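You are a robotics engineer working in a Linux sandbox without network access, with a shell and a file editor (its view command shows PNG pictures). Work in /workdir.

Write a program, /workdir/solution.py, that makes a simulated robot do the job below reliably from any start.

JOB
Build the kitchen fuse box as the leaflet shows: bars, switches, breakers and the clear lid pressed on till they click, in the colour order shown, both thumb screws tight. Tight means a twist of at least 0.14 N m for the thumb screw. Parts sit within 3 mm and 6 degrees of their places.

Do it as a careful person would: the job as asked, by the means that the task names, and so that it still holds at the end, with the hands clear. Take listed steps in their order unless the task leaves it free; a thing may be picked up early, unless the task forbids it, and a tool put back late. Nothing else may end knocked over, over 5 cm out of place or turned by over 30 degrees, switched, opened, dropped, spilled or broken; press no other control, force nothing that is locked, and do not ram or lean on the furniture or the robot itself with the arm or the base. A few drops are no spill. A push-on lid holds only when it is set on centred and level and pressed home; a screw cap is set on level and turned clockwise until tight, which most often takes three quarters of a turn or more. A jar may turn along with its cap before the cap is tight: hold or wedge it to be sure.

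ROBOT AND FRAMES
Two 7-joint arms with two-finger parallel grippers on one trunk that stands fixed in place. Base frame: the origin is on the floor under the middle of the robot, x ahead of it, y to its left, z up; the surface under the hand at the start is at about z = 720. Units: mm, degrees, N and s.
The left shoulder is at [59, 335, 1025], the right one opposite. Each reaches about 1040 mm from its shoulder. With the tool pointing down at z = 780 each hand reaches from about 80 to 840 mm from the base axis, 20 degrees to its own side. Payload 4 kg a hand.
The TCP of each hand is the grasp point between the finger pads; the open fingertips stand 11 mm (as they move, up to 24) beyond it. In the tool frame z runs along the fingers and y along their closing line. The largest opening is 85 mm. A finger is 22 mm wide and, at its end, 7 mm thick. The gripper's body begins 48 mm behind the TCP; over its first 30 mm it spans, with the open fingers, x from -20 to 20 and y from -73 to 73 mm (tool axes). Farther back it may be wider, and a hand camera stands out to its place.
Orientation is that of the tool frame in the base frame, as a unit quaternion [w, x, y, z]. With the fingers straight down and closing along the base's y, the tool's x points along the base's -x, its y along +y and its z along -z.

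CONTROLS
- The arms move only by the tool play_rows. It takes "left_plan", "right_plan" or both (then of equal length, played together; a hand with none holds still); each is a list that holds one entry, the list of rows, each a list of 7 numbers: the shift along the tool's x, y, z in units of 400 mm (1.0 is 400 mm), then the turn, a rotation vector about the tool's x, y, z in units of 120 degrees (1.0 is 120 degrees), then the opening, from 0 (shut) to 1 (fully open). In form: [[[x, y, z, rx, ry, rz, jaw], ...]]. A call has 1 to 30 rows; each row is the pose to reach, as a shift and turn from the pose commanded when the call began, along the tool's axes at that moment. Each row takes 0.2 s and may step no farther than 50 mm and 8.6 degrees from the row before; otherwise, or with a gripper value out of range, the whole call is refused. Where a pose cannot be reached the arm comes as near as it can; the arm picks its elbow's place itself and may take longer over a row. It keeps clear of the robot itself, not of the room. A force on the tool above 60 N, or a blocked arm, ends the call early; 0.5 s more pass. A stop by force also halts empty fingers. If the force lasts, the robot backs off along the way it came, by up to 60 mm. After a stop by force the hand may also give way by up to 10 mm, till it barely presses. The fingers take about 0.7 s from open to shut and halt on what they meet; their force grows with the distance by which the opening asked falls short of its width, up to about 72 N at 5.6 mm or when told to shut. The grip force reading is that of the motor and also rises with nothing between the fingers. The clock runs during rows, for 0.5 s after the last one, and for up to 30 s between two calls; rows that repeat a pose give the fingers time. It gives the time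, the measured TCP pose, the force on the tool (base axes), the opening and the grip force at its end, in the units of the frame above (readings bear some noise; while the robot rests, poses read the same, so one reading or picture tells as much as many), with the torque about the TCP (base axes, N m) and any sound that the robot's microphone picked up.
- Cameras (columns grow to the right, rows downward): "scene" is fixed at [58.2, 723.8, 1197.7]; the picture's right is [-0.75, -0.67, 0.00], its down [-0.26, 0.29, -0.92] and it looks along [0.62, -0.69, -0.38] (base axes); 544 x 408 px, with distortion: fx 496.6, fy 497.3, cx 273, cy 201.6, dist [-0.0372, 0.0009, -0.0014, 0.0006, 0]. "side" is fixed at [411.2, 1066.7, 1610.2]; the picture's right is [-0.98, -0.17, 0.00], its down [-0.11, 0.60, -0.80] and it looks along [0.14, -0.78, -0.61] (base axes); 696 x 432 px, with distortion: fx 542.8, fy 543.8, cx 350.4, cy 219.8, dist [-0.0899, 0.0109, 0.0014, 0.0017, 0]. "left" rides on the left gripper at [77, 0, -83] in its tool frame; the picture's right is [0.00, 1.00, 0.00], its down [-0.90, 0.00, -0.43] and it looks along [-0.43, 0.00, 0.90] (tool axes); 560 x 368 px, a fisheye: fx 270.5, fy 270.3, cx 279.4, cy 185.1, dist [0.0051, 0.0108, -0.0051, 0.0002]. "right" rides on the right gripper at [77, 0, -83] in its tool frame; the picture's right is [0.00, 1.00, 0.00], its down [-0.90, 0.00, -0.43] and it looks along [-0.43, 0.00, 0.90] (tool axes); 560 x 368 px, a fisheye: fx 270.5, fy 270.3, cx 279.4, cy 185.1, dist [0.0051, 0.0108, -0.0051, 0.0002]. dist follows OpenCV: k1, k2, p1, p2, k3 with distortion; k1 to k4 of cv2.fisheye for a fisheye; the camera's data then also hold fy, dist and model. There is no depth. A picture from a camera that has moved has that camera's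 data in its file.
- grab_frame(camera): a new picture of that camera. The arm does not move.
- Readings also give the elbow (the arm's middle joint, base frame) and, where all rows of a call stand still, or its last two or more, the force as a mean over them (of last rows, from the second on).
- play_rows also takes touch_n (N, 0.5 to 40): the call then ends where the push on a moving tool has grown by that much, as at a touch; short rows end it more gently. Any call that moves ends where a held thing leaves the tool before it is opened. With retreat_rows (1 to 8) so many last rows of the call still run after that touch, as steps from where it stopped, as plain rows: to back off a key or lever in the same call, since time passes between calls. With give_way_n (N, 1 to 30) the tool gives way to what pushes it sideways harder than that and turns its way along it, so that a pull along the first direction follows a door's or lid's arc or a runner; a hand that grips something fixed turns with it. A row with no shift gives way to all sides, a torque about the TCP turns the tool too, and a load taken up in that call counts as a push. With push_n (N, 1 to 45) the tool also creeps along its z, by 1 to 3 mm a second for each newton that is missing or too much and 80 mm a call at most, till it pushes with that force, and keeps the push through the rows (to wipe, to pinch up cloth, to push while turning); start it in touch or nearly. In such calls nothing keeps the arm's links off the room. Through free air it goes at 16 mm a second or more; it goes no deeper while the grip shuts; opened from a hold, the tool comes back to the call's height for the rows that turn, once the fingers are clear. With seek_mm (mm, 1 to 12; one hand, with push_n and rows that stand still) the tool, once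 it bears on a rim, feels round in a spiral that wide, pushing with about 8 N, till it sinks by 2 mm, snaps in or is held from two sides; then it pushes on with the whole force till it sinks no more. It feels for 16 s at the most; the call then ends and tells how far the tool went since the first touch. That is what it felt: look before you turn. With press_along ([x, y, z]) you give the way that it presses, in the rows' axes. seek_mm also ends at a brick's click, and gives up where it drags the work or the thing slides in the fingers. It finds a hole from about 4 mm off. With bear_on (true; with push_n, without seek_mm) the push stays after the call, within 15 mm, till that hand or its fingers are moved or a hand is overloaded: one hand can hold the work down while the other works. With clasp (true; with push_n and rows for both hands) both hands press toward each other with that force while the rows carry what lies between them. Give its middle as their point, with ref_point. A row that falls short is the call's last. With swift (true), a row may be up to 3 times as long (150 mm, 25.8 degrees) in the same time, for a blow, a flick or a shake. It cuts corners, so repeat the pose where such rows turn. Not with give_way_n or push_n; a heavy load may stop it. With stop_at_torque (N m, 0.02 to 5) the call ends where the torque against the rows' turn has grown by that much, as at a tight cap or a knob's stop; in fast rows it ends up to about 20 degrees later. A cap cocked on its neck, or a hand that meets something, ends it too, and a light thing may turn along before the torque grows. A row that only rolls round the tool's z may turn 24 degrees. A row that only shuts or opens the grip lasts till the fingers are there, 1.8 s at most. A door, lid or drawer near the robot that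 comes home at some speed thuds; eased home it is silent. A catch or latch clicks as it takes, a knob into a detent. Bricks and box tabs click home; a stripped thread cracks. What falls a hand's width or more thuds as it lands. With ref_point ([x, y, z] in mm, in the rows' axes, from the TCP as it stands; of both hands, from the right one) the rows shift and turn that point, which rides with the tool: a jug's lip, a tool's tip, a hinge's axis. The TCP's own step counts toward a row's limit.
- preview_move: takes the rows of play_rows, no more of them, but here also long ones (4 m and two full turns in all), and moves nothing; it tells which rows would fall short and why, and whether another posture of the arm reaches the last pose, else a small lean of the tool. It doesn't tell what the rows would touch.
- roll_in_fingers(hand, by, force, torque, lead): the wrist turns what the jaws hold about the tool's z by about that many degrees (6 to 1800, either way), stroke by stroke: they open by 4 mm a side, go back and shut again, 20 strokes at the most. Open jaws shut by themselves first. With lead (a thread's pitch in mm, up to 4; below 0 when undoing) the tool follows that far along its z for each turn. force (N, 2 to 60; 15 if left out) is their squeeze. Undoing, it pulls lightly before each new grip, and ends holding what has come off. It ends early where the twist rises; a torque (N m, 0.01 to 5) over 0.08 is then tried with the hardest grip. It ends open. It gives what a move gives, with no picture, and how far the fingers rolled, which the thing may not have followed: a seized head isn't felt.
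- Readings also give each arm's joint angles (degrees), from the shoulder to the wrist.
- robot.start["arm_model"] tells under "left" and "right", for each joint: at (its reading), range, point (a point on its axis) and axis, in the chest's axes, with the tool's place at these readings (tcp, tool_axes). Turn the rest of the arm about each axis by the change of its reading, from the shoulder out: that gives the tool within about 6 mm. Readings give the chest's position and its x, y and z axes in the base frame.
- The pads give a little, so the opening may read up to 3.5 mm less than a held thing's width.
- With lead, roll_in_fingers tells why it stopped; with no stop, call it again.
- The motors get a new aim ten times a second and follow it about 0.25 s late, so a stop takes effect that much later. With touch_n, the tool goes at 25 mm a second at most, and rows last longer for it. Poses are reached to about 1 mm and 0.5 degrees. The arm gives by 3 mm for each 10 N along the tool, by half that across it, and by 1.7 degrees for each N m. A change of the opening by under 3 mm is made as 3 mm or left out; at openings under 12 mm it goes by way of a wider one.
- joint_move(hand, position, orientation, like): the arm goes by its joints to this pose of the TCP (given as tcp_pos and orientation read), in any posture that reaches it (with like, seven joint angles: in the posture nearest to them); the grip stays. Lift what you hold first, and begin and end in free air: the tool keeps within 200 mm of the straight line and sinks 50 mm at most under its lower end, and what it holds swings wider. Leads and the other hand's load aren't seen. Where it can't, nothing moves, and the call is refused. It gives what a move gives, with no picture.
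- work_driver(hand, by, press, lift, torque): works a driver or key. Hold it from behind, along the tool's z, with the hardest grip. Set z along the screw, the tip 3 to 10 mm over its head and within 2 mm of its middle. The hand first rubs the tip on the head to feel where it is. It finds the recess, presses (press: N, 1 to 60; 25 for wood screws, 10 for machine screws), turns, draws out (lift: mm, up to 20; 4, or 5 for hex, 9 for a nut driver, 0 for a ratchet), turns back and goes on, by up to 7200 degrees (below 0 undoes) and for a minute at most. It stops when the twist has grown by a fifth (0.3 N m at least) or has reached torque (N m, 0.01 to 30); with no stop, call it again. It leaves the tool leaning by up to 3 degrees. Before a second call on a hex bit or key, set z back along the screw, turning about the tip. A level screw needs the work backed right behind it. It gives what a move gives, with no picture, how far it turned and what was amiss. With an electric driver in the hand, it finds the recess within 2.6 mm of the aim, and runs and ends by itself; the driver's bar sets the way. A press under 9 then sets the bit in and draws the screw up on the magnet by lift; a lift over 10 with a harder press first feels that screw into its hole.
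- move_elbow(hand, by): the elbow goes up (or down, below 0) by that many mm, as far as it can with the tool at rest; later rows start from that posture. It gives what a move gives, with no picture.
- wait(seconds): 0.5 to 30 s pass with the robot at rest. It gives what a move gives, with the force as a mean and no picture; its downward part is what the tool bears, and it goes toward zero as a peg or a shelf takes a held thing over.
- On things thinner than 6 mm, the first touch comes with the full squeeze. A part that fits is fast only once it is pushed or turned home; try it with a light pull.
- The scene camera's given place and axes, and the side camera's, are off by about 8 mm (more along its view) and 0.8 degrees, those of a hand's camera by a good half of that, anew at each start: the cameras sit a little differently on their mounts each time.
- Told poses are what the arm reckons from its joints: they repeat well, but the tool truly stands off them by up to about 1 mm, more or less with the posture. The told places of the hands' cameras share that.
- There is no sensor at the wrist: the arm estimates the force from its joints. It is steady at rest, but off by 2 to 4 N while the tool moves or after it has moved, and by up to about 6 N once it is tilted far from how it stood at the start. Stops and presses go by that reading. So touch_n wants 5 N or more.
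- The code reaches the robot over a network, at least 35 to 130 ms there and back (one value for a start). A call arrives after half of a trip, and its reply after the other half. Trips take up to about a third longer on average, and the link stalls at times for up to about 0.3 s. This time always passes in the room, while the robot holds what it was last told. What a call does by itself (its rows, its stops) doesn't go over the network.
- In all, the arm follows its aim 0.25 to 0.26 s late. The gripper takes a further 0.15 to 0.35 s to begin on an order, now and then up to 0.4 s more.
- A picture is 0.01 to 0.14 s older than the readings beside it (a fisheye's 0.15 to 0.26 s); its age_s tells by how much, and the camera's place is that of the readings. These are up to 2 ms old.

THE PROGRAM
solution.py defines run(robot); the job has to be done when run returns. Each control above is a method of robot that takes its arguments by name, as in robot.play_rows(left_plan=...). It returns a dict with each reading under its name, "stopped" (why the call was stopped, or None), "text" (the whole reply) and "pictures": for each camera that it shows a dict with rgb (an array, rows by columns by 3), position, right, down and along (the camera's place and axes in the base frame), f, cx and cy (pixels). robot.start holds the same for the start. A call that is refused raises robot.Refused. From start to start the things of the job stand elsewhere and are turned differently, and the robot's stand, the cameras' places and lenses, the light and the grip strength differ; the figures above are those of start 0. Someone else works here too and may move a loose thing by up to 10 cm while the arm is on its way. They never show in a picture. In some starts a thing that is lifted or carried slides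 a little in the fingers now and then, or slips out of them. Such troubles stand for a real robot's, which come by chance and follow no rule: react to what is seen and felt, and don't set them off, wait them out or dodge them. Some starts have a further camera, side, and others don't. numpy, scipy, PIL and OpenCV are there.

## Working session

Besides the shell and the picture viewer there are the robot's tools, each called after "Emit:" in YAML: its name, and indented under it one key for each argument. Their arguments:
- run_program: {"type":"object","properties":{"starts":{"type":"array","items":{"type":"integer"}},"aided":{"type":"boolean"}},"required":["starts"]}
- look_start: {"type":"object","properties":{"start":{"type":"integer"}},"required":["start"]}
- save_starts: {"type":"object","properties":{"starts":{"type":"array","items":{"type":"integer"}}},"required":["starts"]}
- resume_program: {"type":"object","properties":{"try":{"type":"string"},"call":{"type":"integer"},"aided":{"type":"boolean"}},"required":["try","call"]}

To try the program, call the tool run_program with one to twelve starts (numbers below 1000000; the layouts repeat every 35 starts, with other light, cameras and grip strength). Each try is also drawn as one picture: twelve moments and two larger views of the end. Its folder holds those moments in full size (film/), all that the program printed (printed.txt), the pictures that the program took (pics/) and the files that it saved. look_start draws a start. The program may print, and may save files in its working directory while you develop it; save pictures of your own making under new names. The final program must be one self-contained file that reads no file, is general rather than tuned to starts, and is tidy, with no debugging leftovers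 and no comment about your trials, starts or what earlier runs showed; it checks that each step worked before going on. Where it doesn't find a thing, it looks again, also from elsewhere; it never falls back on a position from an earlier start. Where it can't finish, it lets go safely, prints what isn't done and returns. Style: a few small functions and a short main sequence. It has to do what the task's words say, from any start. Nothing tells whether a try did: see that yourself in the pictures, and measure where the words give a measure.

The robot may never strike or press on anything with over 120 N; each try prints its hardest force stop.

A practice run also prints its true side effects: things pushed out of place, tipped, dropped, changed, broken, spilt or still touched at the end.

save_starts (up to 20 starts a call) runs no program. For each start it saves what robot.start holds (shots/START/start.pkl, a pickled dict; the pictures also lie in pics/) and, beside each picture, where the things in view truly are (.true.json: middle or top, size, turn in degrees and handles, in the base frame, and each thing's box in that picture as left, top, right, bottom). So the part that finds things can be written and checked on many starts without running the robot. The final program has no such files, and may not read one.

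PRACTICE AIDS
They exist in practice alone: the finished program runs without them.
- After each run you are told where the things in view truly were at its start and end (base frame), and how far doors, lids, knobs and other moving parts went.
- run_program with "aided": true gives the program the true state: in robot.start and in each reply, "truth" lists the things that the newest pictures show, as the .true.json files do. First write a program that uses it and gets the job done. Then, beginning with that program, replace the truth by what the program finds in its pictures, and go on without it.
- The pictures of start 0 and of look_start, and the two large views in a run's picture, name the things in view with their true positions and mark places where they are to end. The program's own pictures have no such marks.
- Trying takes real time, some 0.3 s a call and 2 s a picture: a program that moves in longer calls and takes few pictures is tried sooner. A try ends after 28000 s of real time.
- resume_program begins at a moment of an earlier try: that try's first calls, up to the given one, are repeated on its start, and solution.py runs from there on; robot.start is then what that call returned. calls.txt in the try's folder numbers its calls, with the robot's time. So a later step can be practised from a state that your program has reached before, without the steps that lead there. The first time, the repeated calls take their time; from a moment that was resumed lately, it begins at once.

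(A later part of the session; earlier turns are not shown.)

View /workdir/v/a.png

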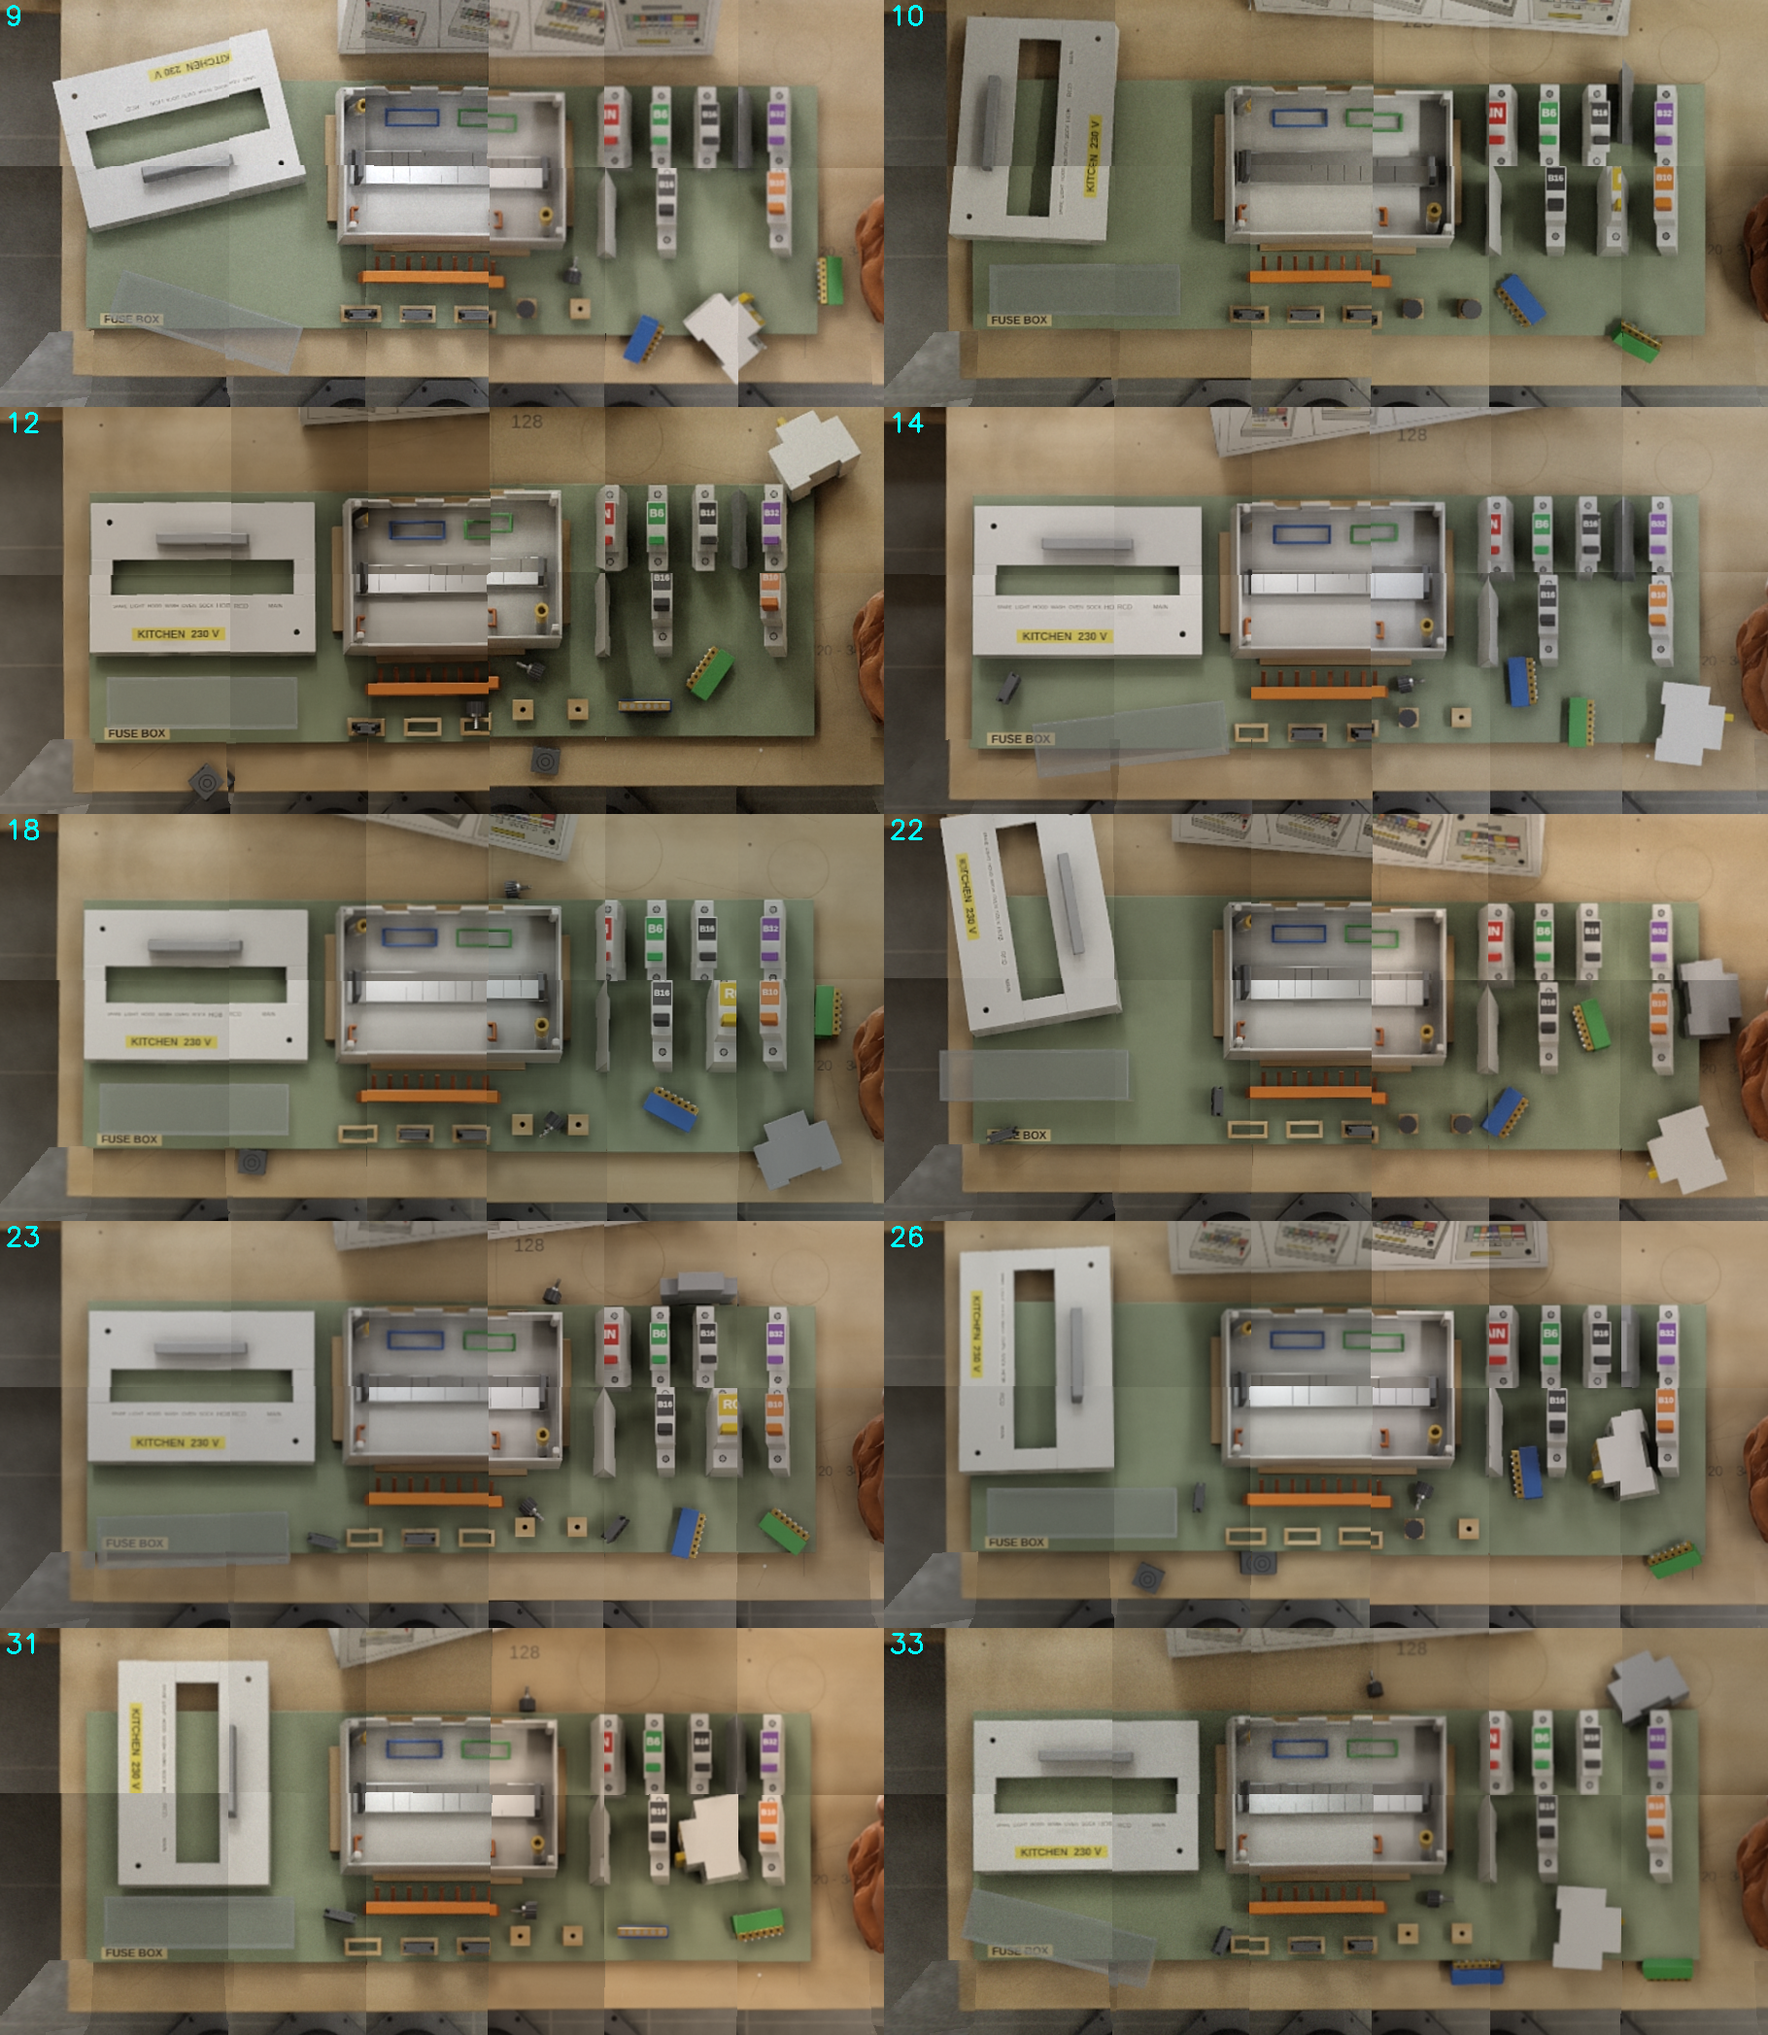

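```bash
cd /workdir && ls && cat lib0.py && cat geo.py
```

```text
005_start0_ba.pkl
ba.py
geo.py
lib0.py
meas.py
mont.py
ortho.py
pics
runs
shots
solution.py
start0
summ.py
v
import numpy as np, time
from scipy.spatial.transform import Rotation as Rot, Slerp
DOWN=np.diag([-1.,1,-1])
def rz(a): return Rot.from_euler('z',a,degrees=True).as_matrix()
def ry(a): return Rot.from_euler('y',a,degrees=True).as_matrix()
def rx(a): return Rot.from_euler('x',a,degrees=True).as_matrix()
class Arm:
    def __init__(s,robot,side):
        s.robot=robot; s.side=side; s.read(robot.start); s.p=s.mp.copy(); s.R=s.mR.copy(); s.jaw=min(1,s.width/85)
    def read(s,r):
        s.r=r; q=r[s.side+'_orientation']; s.mp=np.array(r[s.side+'_tcp_pos']); s.mR=Rot.from_quat([q[1],q[2],q[3],q[0]]).as_matrix()
        s.width=r[s.side+'_grip_width']; s.force=np.array(r[s.side+'_force'])
    def rows(s,way,step=45,turn=8):
        rows=[]; p0,R0=s.p,s.R
        for p,R,jaw in way:
            rv=Rot.from_matrix(R0.T@R).as_rotvec()
            n=max(1,int(np.ceil(max(np.linalg.norm(p-p0)/step,np.degrees(np.linalg.norm(rv))/turn))))
            for i in range(1,n+1):
                rows.append((p0+(p-p0)*i/n,R0@Rot.from_rotvec(rv*i/n).as_matrix(),jaw))
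            p0,R0=p,R
        return rows
    def play(s,rows,**kw):
        for i in range(0,len(rows),30):
            part=rows[i:i+30]
            plan=[[*(s.R.T@(p-s.p)/400),*(Rot.from_matrix(s.R.T@R).as_rotvec(degrees=True)/120),j] for p,R,j in part]
            r=s.robot.play_rows(**{s.side+'_plan':[[[float(v) for v in row] for row in plan]]},**kw)
            s.read(r); s.jaw=part[-1][2]
            if r['stopped']:
                s.p,s.R=s.mp.copy(),s.mR.copy(); return r
            s.p,s.R=part[-1][:2]
            if np.linalg.norm(s.p-s.mp)>4 and not kw:
                print('SHORT',s.side,s.p.round(),(s.mp-s.p).round(1),[l for l in r['text'].split('\n') if ':' not in l[:24]]); s.p,s.R=s.mp.copy(),s.mR.copy()
        return r
    def go(s,p=None,R=None,jaw=None,step=45,**kw):
        return s.play(s.rows([(s.p if p is None else np.array(p,float),s.R if R is None else R,s.jaw if jaw is None else jaw)],step),**kw)
    def campose(s,c,Rt): return np.array(c,float)-Rt@np.array([77,0,-83.])

UP=np.diag([1.,-1,-1])
def ori(yaw=0,tilt=0,tdir=0):
    """camera on far side at yaw 0; tilt leans the fingers toward azimuth tdir"""
    return rz(tdir)@ry(-tilt)@rz(-tdir)@rz(yaw)@UP
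AL=np.array([-0.4315,0,0.9021])
def lookpose(target,dist,Rt):
    return np.array(target,float)-Rt@AL*dist-Rt@np.array([77,0,-83.])
def wrist(side,p,R): return np.linalg.norm(p-309.5*R[:,2]-np.array([60,330 if side=='left' else -330,1025]))
def tofar(A,p,Rt):
    q=Rot.from_matrix(Rt).as_quat(); sg=1
    r=A.robot.joint_move(hand=A.side,position=list(map(float,p)),orientation=[q[3],q[0],q[1],q[2]],like=[0,30,0,80,0,70,0])
    A.read(r); A.p,A.R=A.mp.copy(),A.mR.copy(); return r
def both(robot,L,Rr,lw,rw,still=2):
    a=L.rows(lw); b=Rr.rows(rw); n=max(len(a),len(b))+still
    a+=[a[-1]]*(n-len(a)); b+=[b[-1]]*(n-len(b))
    for i in range(0,n,30):
        pl={}
        for A,rows in((L,a),(Rr,b)):
            part=rows[i:i+30]
            pl[A.side+'_plan']=[[[float(v) for v in [*(A.R.T@(p-A.p)/400),*(Rot.from_matrix(A.R.T@R).as_rotvec(degrees=True)/120),j]] for p,R,j in part]]
            A.p,A.R=part[-1][:2]
        r=robot.play_rows(**pl)
        for A in(L,Rr):
            A.read(r)
            if np.linalg.norm(A.p-A.mp)>4: print('SHORT',A.side,A.p.round(),(A.mp-A.p).round(1),[l for l in r['text'].split('\n') if ':' not in l[:24]]); A.p,A.R=A.mp.copy(),A.mR.copy()
    return r
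def flip(robot,L,Rr):
    pl={}
    for A in(L,Rr):
        j=A.r[A.side+'_joint angles'][6]; s=-np.sign(j)*(1 if A.side=='left' else -1)
        pl[A.side+'_plan']=[[[0,0,0,0,0,float(s*22.5*min(i,8)/120),1] for i in range(1,10)]]
        A.R=A.R@rz(180)
    r=robot.play_rows(**pl); L.read(r); Rr.read(r)

import numpy as np, cv2, json, pickle
from scipy.spatial.transform import Rotation as Rot
class Cam:
    def __init__(s,p):
        s.rgb=p.get('rgb'); s.pos=np.array(p['position'],float)
        R=np.array([p['right'],p['down'],p['along']],float).T
        u,_,vt=np.linalg.svd(R); s.R=u@vt
        s.f=np.array([p['f'],p.get('fy',p['f'])]); s.c=np.array([p['cx'],p['cy']]); s.d=np.array(p['dist'],float); s.fish=p['model']=='fisheye'
    def project(s,P):
        q=(np.asarray(P,float)-s.pos)@s.R
        if s.fish:
            r=np.hypot(q[...,0],q[...,1])+1e-9; t=np.arctan2(r,q[...,2]); t2=t*t
            k=t*(1+t2*(s.d[0]+t2*(s.d[1]+t2*(s.d[2]+t2*s.d[3]))))/r
            return q[...,:2]*k[...,None]*s.f+s.c
        x=q[...,0]/q[...,2]; y=q[...,1]/q[...,2]; r2=x*x+y*y; k1,k2,p1,p2,k3=s.d
        k=1+r2*(k1+r2*(k2+r2*k3))
        return np.stack([x*k+2*p1*x*y+p2*(r2+2*x*x),y*k+p1*(r2+2*y*y)+2*p2*x*y],-1)*s.f+s.c
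    def ray(s,uv):
        m=(np.asarray(uv,float)-s.c)/s.f
        if s.fish:
            td=np.linalg.norm(m,axis=-1)+1e-9; t=td.copy()
            for _ in range(8):
                t2=t*t; t=td/(1+t2*(s.d[0]+t2*(s.d[1]+t2*(s.d[2]+t2*s.d[3]))))
            q=np.concatenate([m*(np.sin(t)/td)[...,None],np.cos(t)[...,None]],-1)
        else:
            K=np.array([[s.f[0],0,s.c[0]],[0,s.f[1],s.c[1]],[0,0,1]])
            n=cv2.undistortPoints(np.asarray(uv,float).reshape(-1,1,2),K,s.d).reshape(m.shape)
            q=np.concatenate([n,np.ones(n.shape[:-1]+(1,))],-1); q/=np.linalg.norm(q,axis=-1,keepdims=True)
        return q@s.R.T
    def onz(s,uv,z):
        r=s.ray(uv); return s.pos+r*((z-s.pos[2])/r[...,2])[...,None]
def load(path):
    p=json.load(open(path.replace('.png','.json'))); p['rgb']=cv2.imread(path)[...,::-1].copy(); return Cam(p)
def tri(obs):
    A=np.zeros((3,3)); b=np.zeros(3)
    for c,uv in obs:
        r=c.ray(np.array(uv,float)); M=np.eye(3)-np.outer(r,r); A+=M; b+=M@c.pos
    return np.linalg.solve(A,b)
def warp(c,origin,ex,ey,w,h,res):
    u,v=np.meshgrid((np.arange(int(w/res))+.5)*res,(np.arange(int(h/res))+.5)*res)
    P=np.asarray(origin,float)+u[...,None]*np.asarray(ex,float)+v[...,None]*np.asarray(ey,float)
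    m=c.project(P).astype(np.float32)
    return cv2.remap(c.rgb,m[...,0],m[...,1],cv2.INTER_CUBIC)
def save(n,im): cv2.imwrite(n,np.ascontiguousarray(im[...,::-1]) if im.ndim==3 else im)
```

```bash
cd /workdir && cat solution.py && cat mont.py ortho.py meas.py summ.py && ls runs && ls runs/005_start0 runs/005_start0/pics | head -90
```

```text
import numpy as np, time
from scipy.spatial.transform import Rotation as Rot, Slerp
DOWN=np.diag([-1.,1,-1])
def rz(a): return Rot.from_euler('z',a,degrees=True).as_matrix()
def ry(a): return Rot.from_euler('y',a,degrees=True).as_matrix()
def rx(a): return Rot.from_euler('x',a,degrees=True).as_matrix()
class Arm:
    def __init__(s,robot,side):
        s.robot=robot; s.side=side; s.read(robot.start); s.p=s.mp.copy(); s.R=s.mR.copy(); s.jaw=min(1,s.width/85)
    def read(s,r):
        s.r=r; q=r[s.side+'_orientation']; s.mp=np.array(r[s.side+'_tcp_pos']); s.mR=Rot.from_quat([q[1],q[2],q[3],q[0]]).as_matrix()
        s.width=r[s.side+'_grip_width']; s.force=np.array(r[s.side+'_force'])
    def rows(s,way,step=45,turn=8):
        rows=[]; p0,R0=s.p,s.R
        for p,R,jaw in way:
            rv=Rot.from_matrix(R0.T@R).as_rotvec()
            n=max(1,int(np.ceil(max(np.linalg.norm(p-p0)/step,np.degrees(np.linalg.norm(rv))/turn))))
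            for i in range(1,n+1):
                rows.append((p0+(p-p0)*i/n,R0@Rot.from_rotvec(rv*i/n).as_matrix(),jaw))
            p0,R0=p,R
        return rows
    def play(s,rows,**kw):
        for i in range(0,len(rows),30):
            part=rows[i:i+30]
            plan=[[*(s.R.T@(p-s.p)/400),*(Rot.from_matrix(s.R.T@R).as_rotvec(degrees=True)/120),j] for p,R,j in part]
            r=s.robot.play_rows(**{s.side+'_plan':[[[float(v) for v in row] for row in plan]]},**kw)
            s.read(r); s.jaw=part[-1][2]
            if r['stopped']:
                s.p,s.R=s.mp.copy(),s.mR.copy(); return r
            s.p,s.R=part[-1][:2]
            if np.linalg.norm(s.p-s.mp)>4 and not kw:
                print('SHORT',s.side,s.p.round(),(s.mp-s.p).round(1),[l for l in r['text'].split('\n') if ':' not in l[:24]]); s.p,s.R=s.mp.copy(),s.mR.copy()
        return r
    def go(s,p=None,R=None,jaw=None,step=45,**kw):
        return s.play(s.rows([(s.p if p is None else np.array(p,float),s.R if R is None else R,s.jaw if jaw is None else jaw)],step),**kw)
    def campose(s,c,Rt): return np.array(c,float)-Rt@np.array([77,0,-83.])

UP=np.diag([1.,-1,-1])
def ori(yaw=0,tilt=0,tdir=0):
    """camera on far side at yaw 0; tilt leans the fingers toward azimuth tdir"""
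    return rz(tdir)@ry(-tilt)@rz(-tdir)@rz(yaw)@UP
AL=np.array([-0.4315,0,0.9021])
def lookpose(target,dist,Rt):
    return np.array(target,float)-Rt@AL*dist-Rt@np.array([77,0,-83.])
def wrist(side,p,R): return np.linalg.norm(p-309.5*R[:,2]-np.array([60,330 if side=='left' else -330,1025]))
def tofar(A,p,Rt):
    q=Rot.from_matrix(Rt).as_quat(); sg=1
    r=A.robot.joint_move(hand=A.side,position=list(map(float,p)),orientation=[q[3],q[0],q[1],q[2]],like=[0,30,0,80,0,70,0])
    A.read(r); A.p,A.R=A.mp.copy(),A.mR.copy(); return r
def both(robot,L,Rr,lw,rw,still=2):
    a=L.rows(lw); b=Rr.rows(rw); n=max(len(a),len(b))+still
    a+=[a[-1]]*(n-len(a)); b+=[b[-1]]*(n-len(b))
    for i in range(0,n,30):
        pl={}
        for A,rows in((L,a),(Rr,b)):
            part=rows[i:i+30]
            pl[A.side+'_plan']=[[[float(v) for v in [*(A.R.T@(p-A.p)/400),*(Rot.from_matrix(A.R.T@R).as_rotvec(degrees=True)/120),j]] for p,R,j in part]]
            A.p,A.R=part[-1][:2]
        r=robot.play_rows(**pl)
        for A in(L,Rr):
            A.read(r)
            if np.linalg.norm(A.p-A.mp)>4: print('SHORT',A.side,A.p.round(),(A.mp-A.p).round(1),[l for l in r['text'].split('\n') if ':' not in l[:24]]); A.p,A.R=A.mp.copy(),A.mR.copy()
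    return r
def flip(robot,L,Rr):
    pl={}
    for A in(L,Rr):
        j=A.r[A.side+'_joint angles'][6]; s=-np.sign(j)*(1 if A.side=='left' else -1)
        pl[A.side+'_plan']=[[[0,0,0,0,0,float(s*22.5*min(i,8)/120),1] for i in range(1,10)]]
        A.R=A.R@rz(180)
    r=robot.play_rows(**pl); L.read(r); Rr.read(r)

def run(robot):
    L=Arm(robot,'left'); Rr=Arm(robot,'right')
    y0=[t for t in robot.start['truth'] if t['name']=='busbar'][0]['centre'][1]-20
    flip(robot,L,Rr)
    Rt=ori(0,25.5)
    for x,z,yl,yr in[(740,1040,330,-100),(740,1040,170,-250),(740,1040,20,-400),(560,1000,20,-400),(560,1000,170,-250),(560,1000,330,-100)]:
        both(robot,L,Rr,[(lookpose([x,y0+yl,z],0,Rt),Rt,1)],[(lookpose([x,y0+yr,z],0,Rt),Rt,1)])
        robot.grab_frame(camera='left'); robot.grab_frame(camera='right')
import sys,glob,cv2,numpy as np
run=sys.argv[1]; sc=float(sys.argv[2]); cols=int(sys.argv[3]); idx=[int(a) for a in sys.argv[4:]]
fs=[f for f in sorted(glob.glob(f'{run}/pics/*.png'),key=lambda f:int(f.split('/')[-1].split('_')[0])) if '/000_' not in f]
ims=[]
for i in idx:
    im=cv2.imread(fs[i-1]); im=cv2.resize(im,(int(560*sc),int(368*sc)),interpolation=cv2.INTER_CUBIC)
    cv2.putText(im,f'{i} '+fs[i-1].split('/')[-1],(5,20),0,0.6,(0,255,255),2); ims.append(im)
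while len(ims)%cols: ims.append(ims[0]*0)
cv2.imwrite('v/a.png',np.vstack([np.hstack(ims[i:i+cols]) for i in range(0,len(ims),cols)]))
from geo import *
from ba import files,fmask
import glob,sys
def rundir(s): return [d for d in glob.glob(f'runs/00[6-9]_start{s}')][0]
def truth(s):
    th={}
    for f in glob.glob(f'shots/{s}/pics/*.true.json'):
        for t in json.load(open(f))['things']: th[(t['name'],tuple(t['centre']))]=t
    return list(th.values())
def y0of(s): return [t for t in truth(s) if t['name']=='busbar'][0]['centre'][1]-20
def ortho(s,res=1.1):
    y0=y0of(s); cs=[load(f) for f in files(rundir(s))]
    u,v=np.meshgrid(np.arange(0,1000,res),np.arange(0,460,res)); P=np.stack([900-v,y0+510-u,0*u+738],-1)
    best=np.full(u.shape,1e9); out=np.zeros(u.shape+(3,),np.uint8)
    for c in cs:
        m=c.project(P).astype(np.float32); ok=cv2.remap(fmask(c),m[...,0],m[...,1],cv2.INTER_NEAREST)>0
        d=np.linalg.norm(P-c.pos,axis=-1)+(~ok)*1e4; im=cv2.remap(c.rgb,m[...,0],m[...,1],cv2.INTER_CUBIC)
        out[d<best]=im[d<best]; best=np.minimum(best,d)
    cv2.putText(out,str(s),(5,25),0,0.9,(0,255,255),2); return out
if __name__=='__main__':
    ims=[ortho(int(s)) for s in sys.argv[1:]]
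    if len(ims)%2: ims.append(ims[0]*0)
    save('v/a.png',np.vstack([np.hstack(ims[i:i+2]) for i in range(0,len(ims),2)]))
from geo import *
from ba import files
def cams(run):
    P=pickle.load(open(run.split('/')[-1]+'_ba.pkl','rb')); out=[None]
    for f in files(run):
        c=load(f); c.pos,c.R=P[f]; out.append(c)
    return out
def grid(c,origin,ex,ey,w,h,res,step=10):
    im=np.ascontiguousarray(warp(c,origin,ex,ey,w,h,res)); o=np.array(origin,float); ex=np.array(ex,float); ey=np.array(ey,float)
    a0=o@np.abs(ex); sa=np.sign(ex.sum()); b0=o@np.abs(ey); sb=np.sign(ey.sum())
    ov=im.copy()
    for k in range(0,int(w)+1,step):
        cv2.line(ov,(int(k/res),0),(int(k/res),im.shape[0]),(0,255,255),1)
        if k%(2*step)==0: cv2.putText(im,'%d'%round(a0+sa*k),(int(k/res)+1,12),0,0.4,(255,0,0),1);cv2.putText(ov,'%d'%round(a0+sa*k),(int(k/res)+1,12),0,0.4,(255,0,0),1)
    for k in range(0,int(h)+1,step):
        cv2.line(ov,(0,int(k/res)),(im.shape[1],int(k/res)),(0,255,255),1)
        if k%(2*step)==0: cv2.putText(im,'%d'%round(b0+sb*k),(0,int(k/res)-2),0,0.4,(255,0,0),1);cv2.putText(ov,'%d'%round(b0+sb*k),(0,int(k/res)-2),0,0.4,(255,0,0),1)
    return cv2.addWeighted(im,.7,ov,.3,0)
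import json,glob,pickle,sys
for s in list(range(37))+[70]:
    th={}
    fs=glob.glob(f'shots/{s}/pics/*.true.json')
    if not fs: continue
    for f in fs:
        for t in json.load(open(f))['things']:
            th[(t['name'],tuple(t['centre']))]=t
    d=pickle.load(open(f'shots/{s}/start.pkl','rb'))
    print('== start',s,list(d['pictures'].keys()),d['left_tcp_pos'],d['right_tcp_pos'],d['chest position'])
    line=[]
    for k,t in sorted(th.items()):
        if t['name'] in('cable grommet','busbar','fuse box cover','blue neutral bar','green earth bar') or not (t['name'].endswith('breaker') or t['name'].endswith('switch') or t['name'].endswith('module')):
            print('   ',t['name'],t['centre'],'yaw',t['yaw'],'tilt',t['tilt'],t['foot_top_z'],{k:v for k,v in t.items() if k not in('name','centre','yaw','tilt','foot_top_z','box','size')})
        else: line.append((t['centre'][0],t['centre'][1],t['name'].split()[0],t['yaw']))
    print('   ',sorted(line))
002_start1
004_start0
005_start0
006_start0
006_start1
006_start2
006_start3
007_start10
007_start11
007_start12
007_start13
007_start14
007_start4
007_start5
007_start6
007_start7
007_start8
007_start9
008_start15
008_start16
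008_start17
008_start18
008_start19
008_start20
008_start21
008_start22
008_start23
008_start24
009_start25
009_start26
009_start27
009_start28
009_start29
009_start30
009_start31
009_start32
009_start33
009_start34
runs/005_start0:
calls.txt
film
film.png
pics
printed.txt
solution.py

runs/005_start0/pics:
000_left.json
000_left.png
000_right.json
000_right.png
000_scene.json
000_scene.png
000_side.json
000_side.png
007_left.json
007_left.png
010_left.json
010_left.png
015_left.json
015_left.png
020_left.json
020_left.png
024_left.json
024_left.png
029_left.json
029_left.png
034_left.json
034_left.png
038_left.json
038_left.png
043_left.json
043_left.png
048_left.json
048_left.png
053_left.json
053_left.png
057_left.json
057_left.png
062_left.json
062_left.png
066_left.json
066_left.png
070_left.json
070_left.png
075_left.json
075_left.png
078_left.json
078_left.png
083_left.json
083_left.png
087_left.json
087_left.png
092_left.json
092_left.png
097_left.json
097_left.png
100_left.json
100_left.png
106_right.json
106_right.png
109_right.json
109_right.png
114_right.json
114_right.png
118_right.json
118_right.png
123_right.json
123_right.png
128_right.json
128_right.png
132_right.json
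132_right.png
136_right.json
136_right.png
140_right.json
140_right.png
145_right.json
145_right.png
148_right.json
148_right.png
```

View /workdir/start0/pics/000_scene.png

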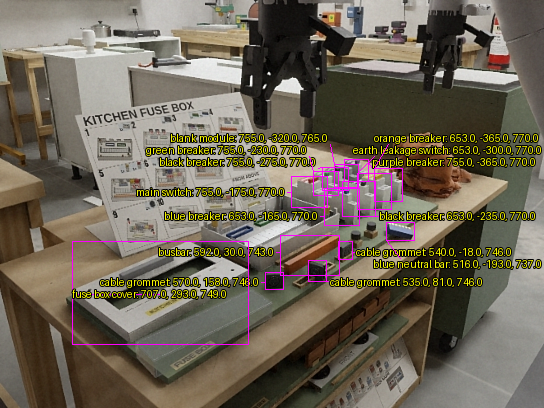

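```bash
cd /workdir && python3 mont.py runs/005_start0 1 3 2 3 4 5 6 7 8 9 10 && cat shots/0/pics/000_scene.true.json | head -c 3000
```

```text
{"time_s": 0.0, "things": [{"name": "cable grommet", "centre": [535.0, 81.0, 746.0], "size": [32.0, 10.0, 29.0], "yaw": 8.0, "tilt": 0, "foot_top_z": [732.0, 761.0], "box": [308, 260, 326, 281]}, {"name": "cable grommet", "centre": [570.0, 158.0, 746.0], "size": [32.0, 10.0, 29.0], "yaw": -134.0, "tilt": 0, "foot_top_z": [732.0, 761.0], "box": [265, 272, 283, 289]}, {"name": "cable grommet", "centre": [540.0, -18.0, 746.0], "size": [32.0, 10.0, 29.0], "yaw": -90.0, "tilt": 0, "foot_top_z": [732.0, 761.0], "box": [338, 241, 352, 259]}, {"name": "busbar", "centre": [592.0, 30.0, 743.0], "size": [160.0, 32.0, 22.0], "yaw": -90.0, "tilt": 0, "foot_top_z": [732.0, 754.0], "box": [280, 235, 339, 275]}, {"name": "fuse box cover", "centre": [707.0, 293.0, 749.0], "size": [250.0, 170.0, 34.0], "yaw": -90.0, "tilt": 0, "foot_top_z": [732.0, 766.0], "box": [72, 241, 248, 344]}, {"name": "blue neutral bar", "centre": [516.0, -193.0, 737.0], "size": [56.0, 14.0, 28.0], "yaw": 44.0, "tilt": 76, "foot_top_z": [720.0, 754.0], "box": [386, 222, 414, 240]}, {"name": "green earth bar", "centre": [827.0, -308.0, 727.0], "size": [56.0, 14.0, 28.0], "yaw": 100.0, "tilt": 90, "foot_top_z": [720.0, 734.0]}, {"name": "main switch", "centre": [755.0, -175.0, 770.0], "size": [36.0, 82.0, 77.0], "yaw": -90.0, "tilt": 0, "foot_top_z": [732.0, 809.0], "box": [291, 176, 327, 207]}, {"name": "earth leakage switch", "centre": [653.0, -300.0, 770.0], "size": [36.0, 82.0, 77.0], "yaw": -90.0, "tilt": 0, "foot_top_z": [732.0, 809.0], "box": [357, 173, 391, 209]}, {"name": "purple breaker", "centre": [755.0, -365.0, 770.0], "size": [18.0, 82.0, 77.0], "yaw": -90.0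, "tilt": 0, "foot_top_z": [732.0, 809.0], "box": [344, 159, 368, 181]}, {"name": "blue breaker", "centre": [653.0, -165.0, 770.0], "size": [18.0, 82.0, 77.0], "yaw": -90.0, "tilt": 0, "foot_top_z": [732.0, 809.0], "box": [324, 188, 359, 225]}, {"name": "black breaker", "centre": [755.0, -275.0, 770.0], "size": [18.0, 82.0, 77.0], "yaw": -90.0, "tilt": 0, "foot_top_z": [732.0, 809.0], "box": [322, 167, 348, 190]}, {"name": "black breaker", "centre": [653.0, -235.0, 770.0], "size": [18.0, 82.0, 77.0], "yaw": -90.0, "tilt": 0, "foot_top_z": [732.0, 809.0], "box": [342, 181, 375, 216]}, {"name": "orange breaker", "centre": [653.0, -365.0, 770.0], "size": [18.0, 82.0, 77.0], "yaw": -90.0, "tilt": 0, "foot_top_z": [732.0, 809.0], "box": [374, 168, 402, 201]}, {"name": "green breaker", "centre": [755.0, -230.0, 770.0], "size": [18.0, 82.0, 77.0], "yaw": -90.0, "tilt": 0, "foot_top_z": [732.0, 809.0], "box": [313, 171, 338, 195]}, {"name": "blank module", "centre": [755.0, -320.0, 765.0], "size": [18.0, 82.0, 67.0], "yaw": -90.0, "tilt": 0, "foot_top_z": [732.0, 799.0], "box": [334, 164, 358, 187]}]}
```

View /workdir/v/a.png

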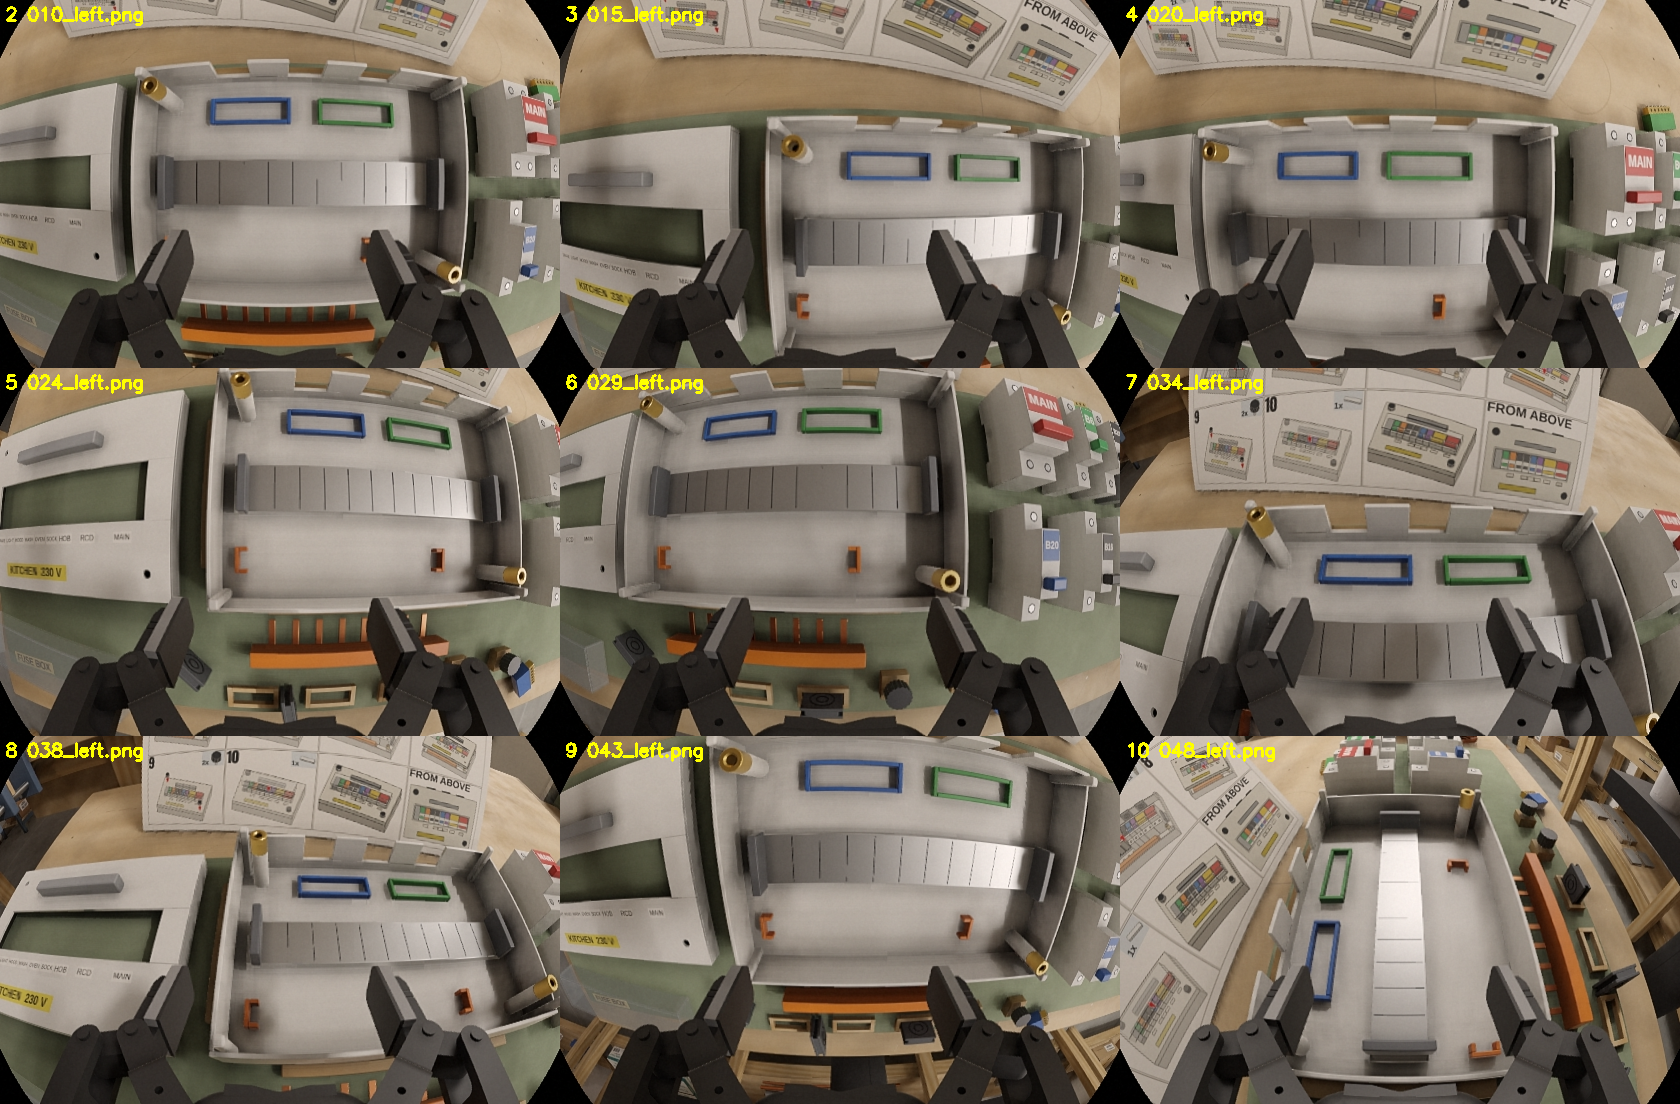

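```bash
cd /workdir && ls runs/004_start0/pics/*.png && python3 mont.py runs/005_start0 1 3 11 12 13 14 15 16 17 18 19 20 21 22 && cp v/a.png v/b.png && python3 mont.py runs/005_start0 1 3 23 24 25 26 27 28 29 30 31 32 33 && cp v/a.png v/c.png
```

```text
runs/004_start0/pics/000_left.png
runs/004_start0/pics/000_right.png
runs/004_start0/pics/000_scene.png
runs/004_start0/pics/000_side.png
runs/004_start0/pics/003_left.png
runs/004_start0/pics/006_left.png
runs/004_start0/pics/008_left.png
runs/004_start0/pics/010_left.png
runs/004_start0/pics/013_left.png
runs/004_start0/pics/015_left.png
```

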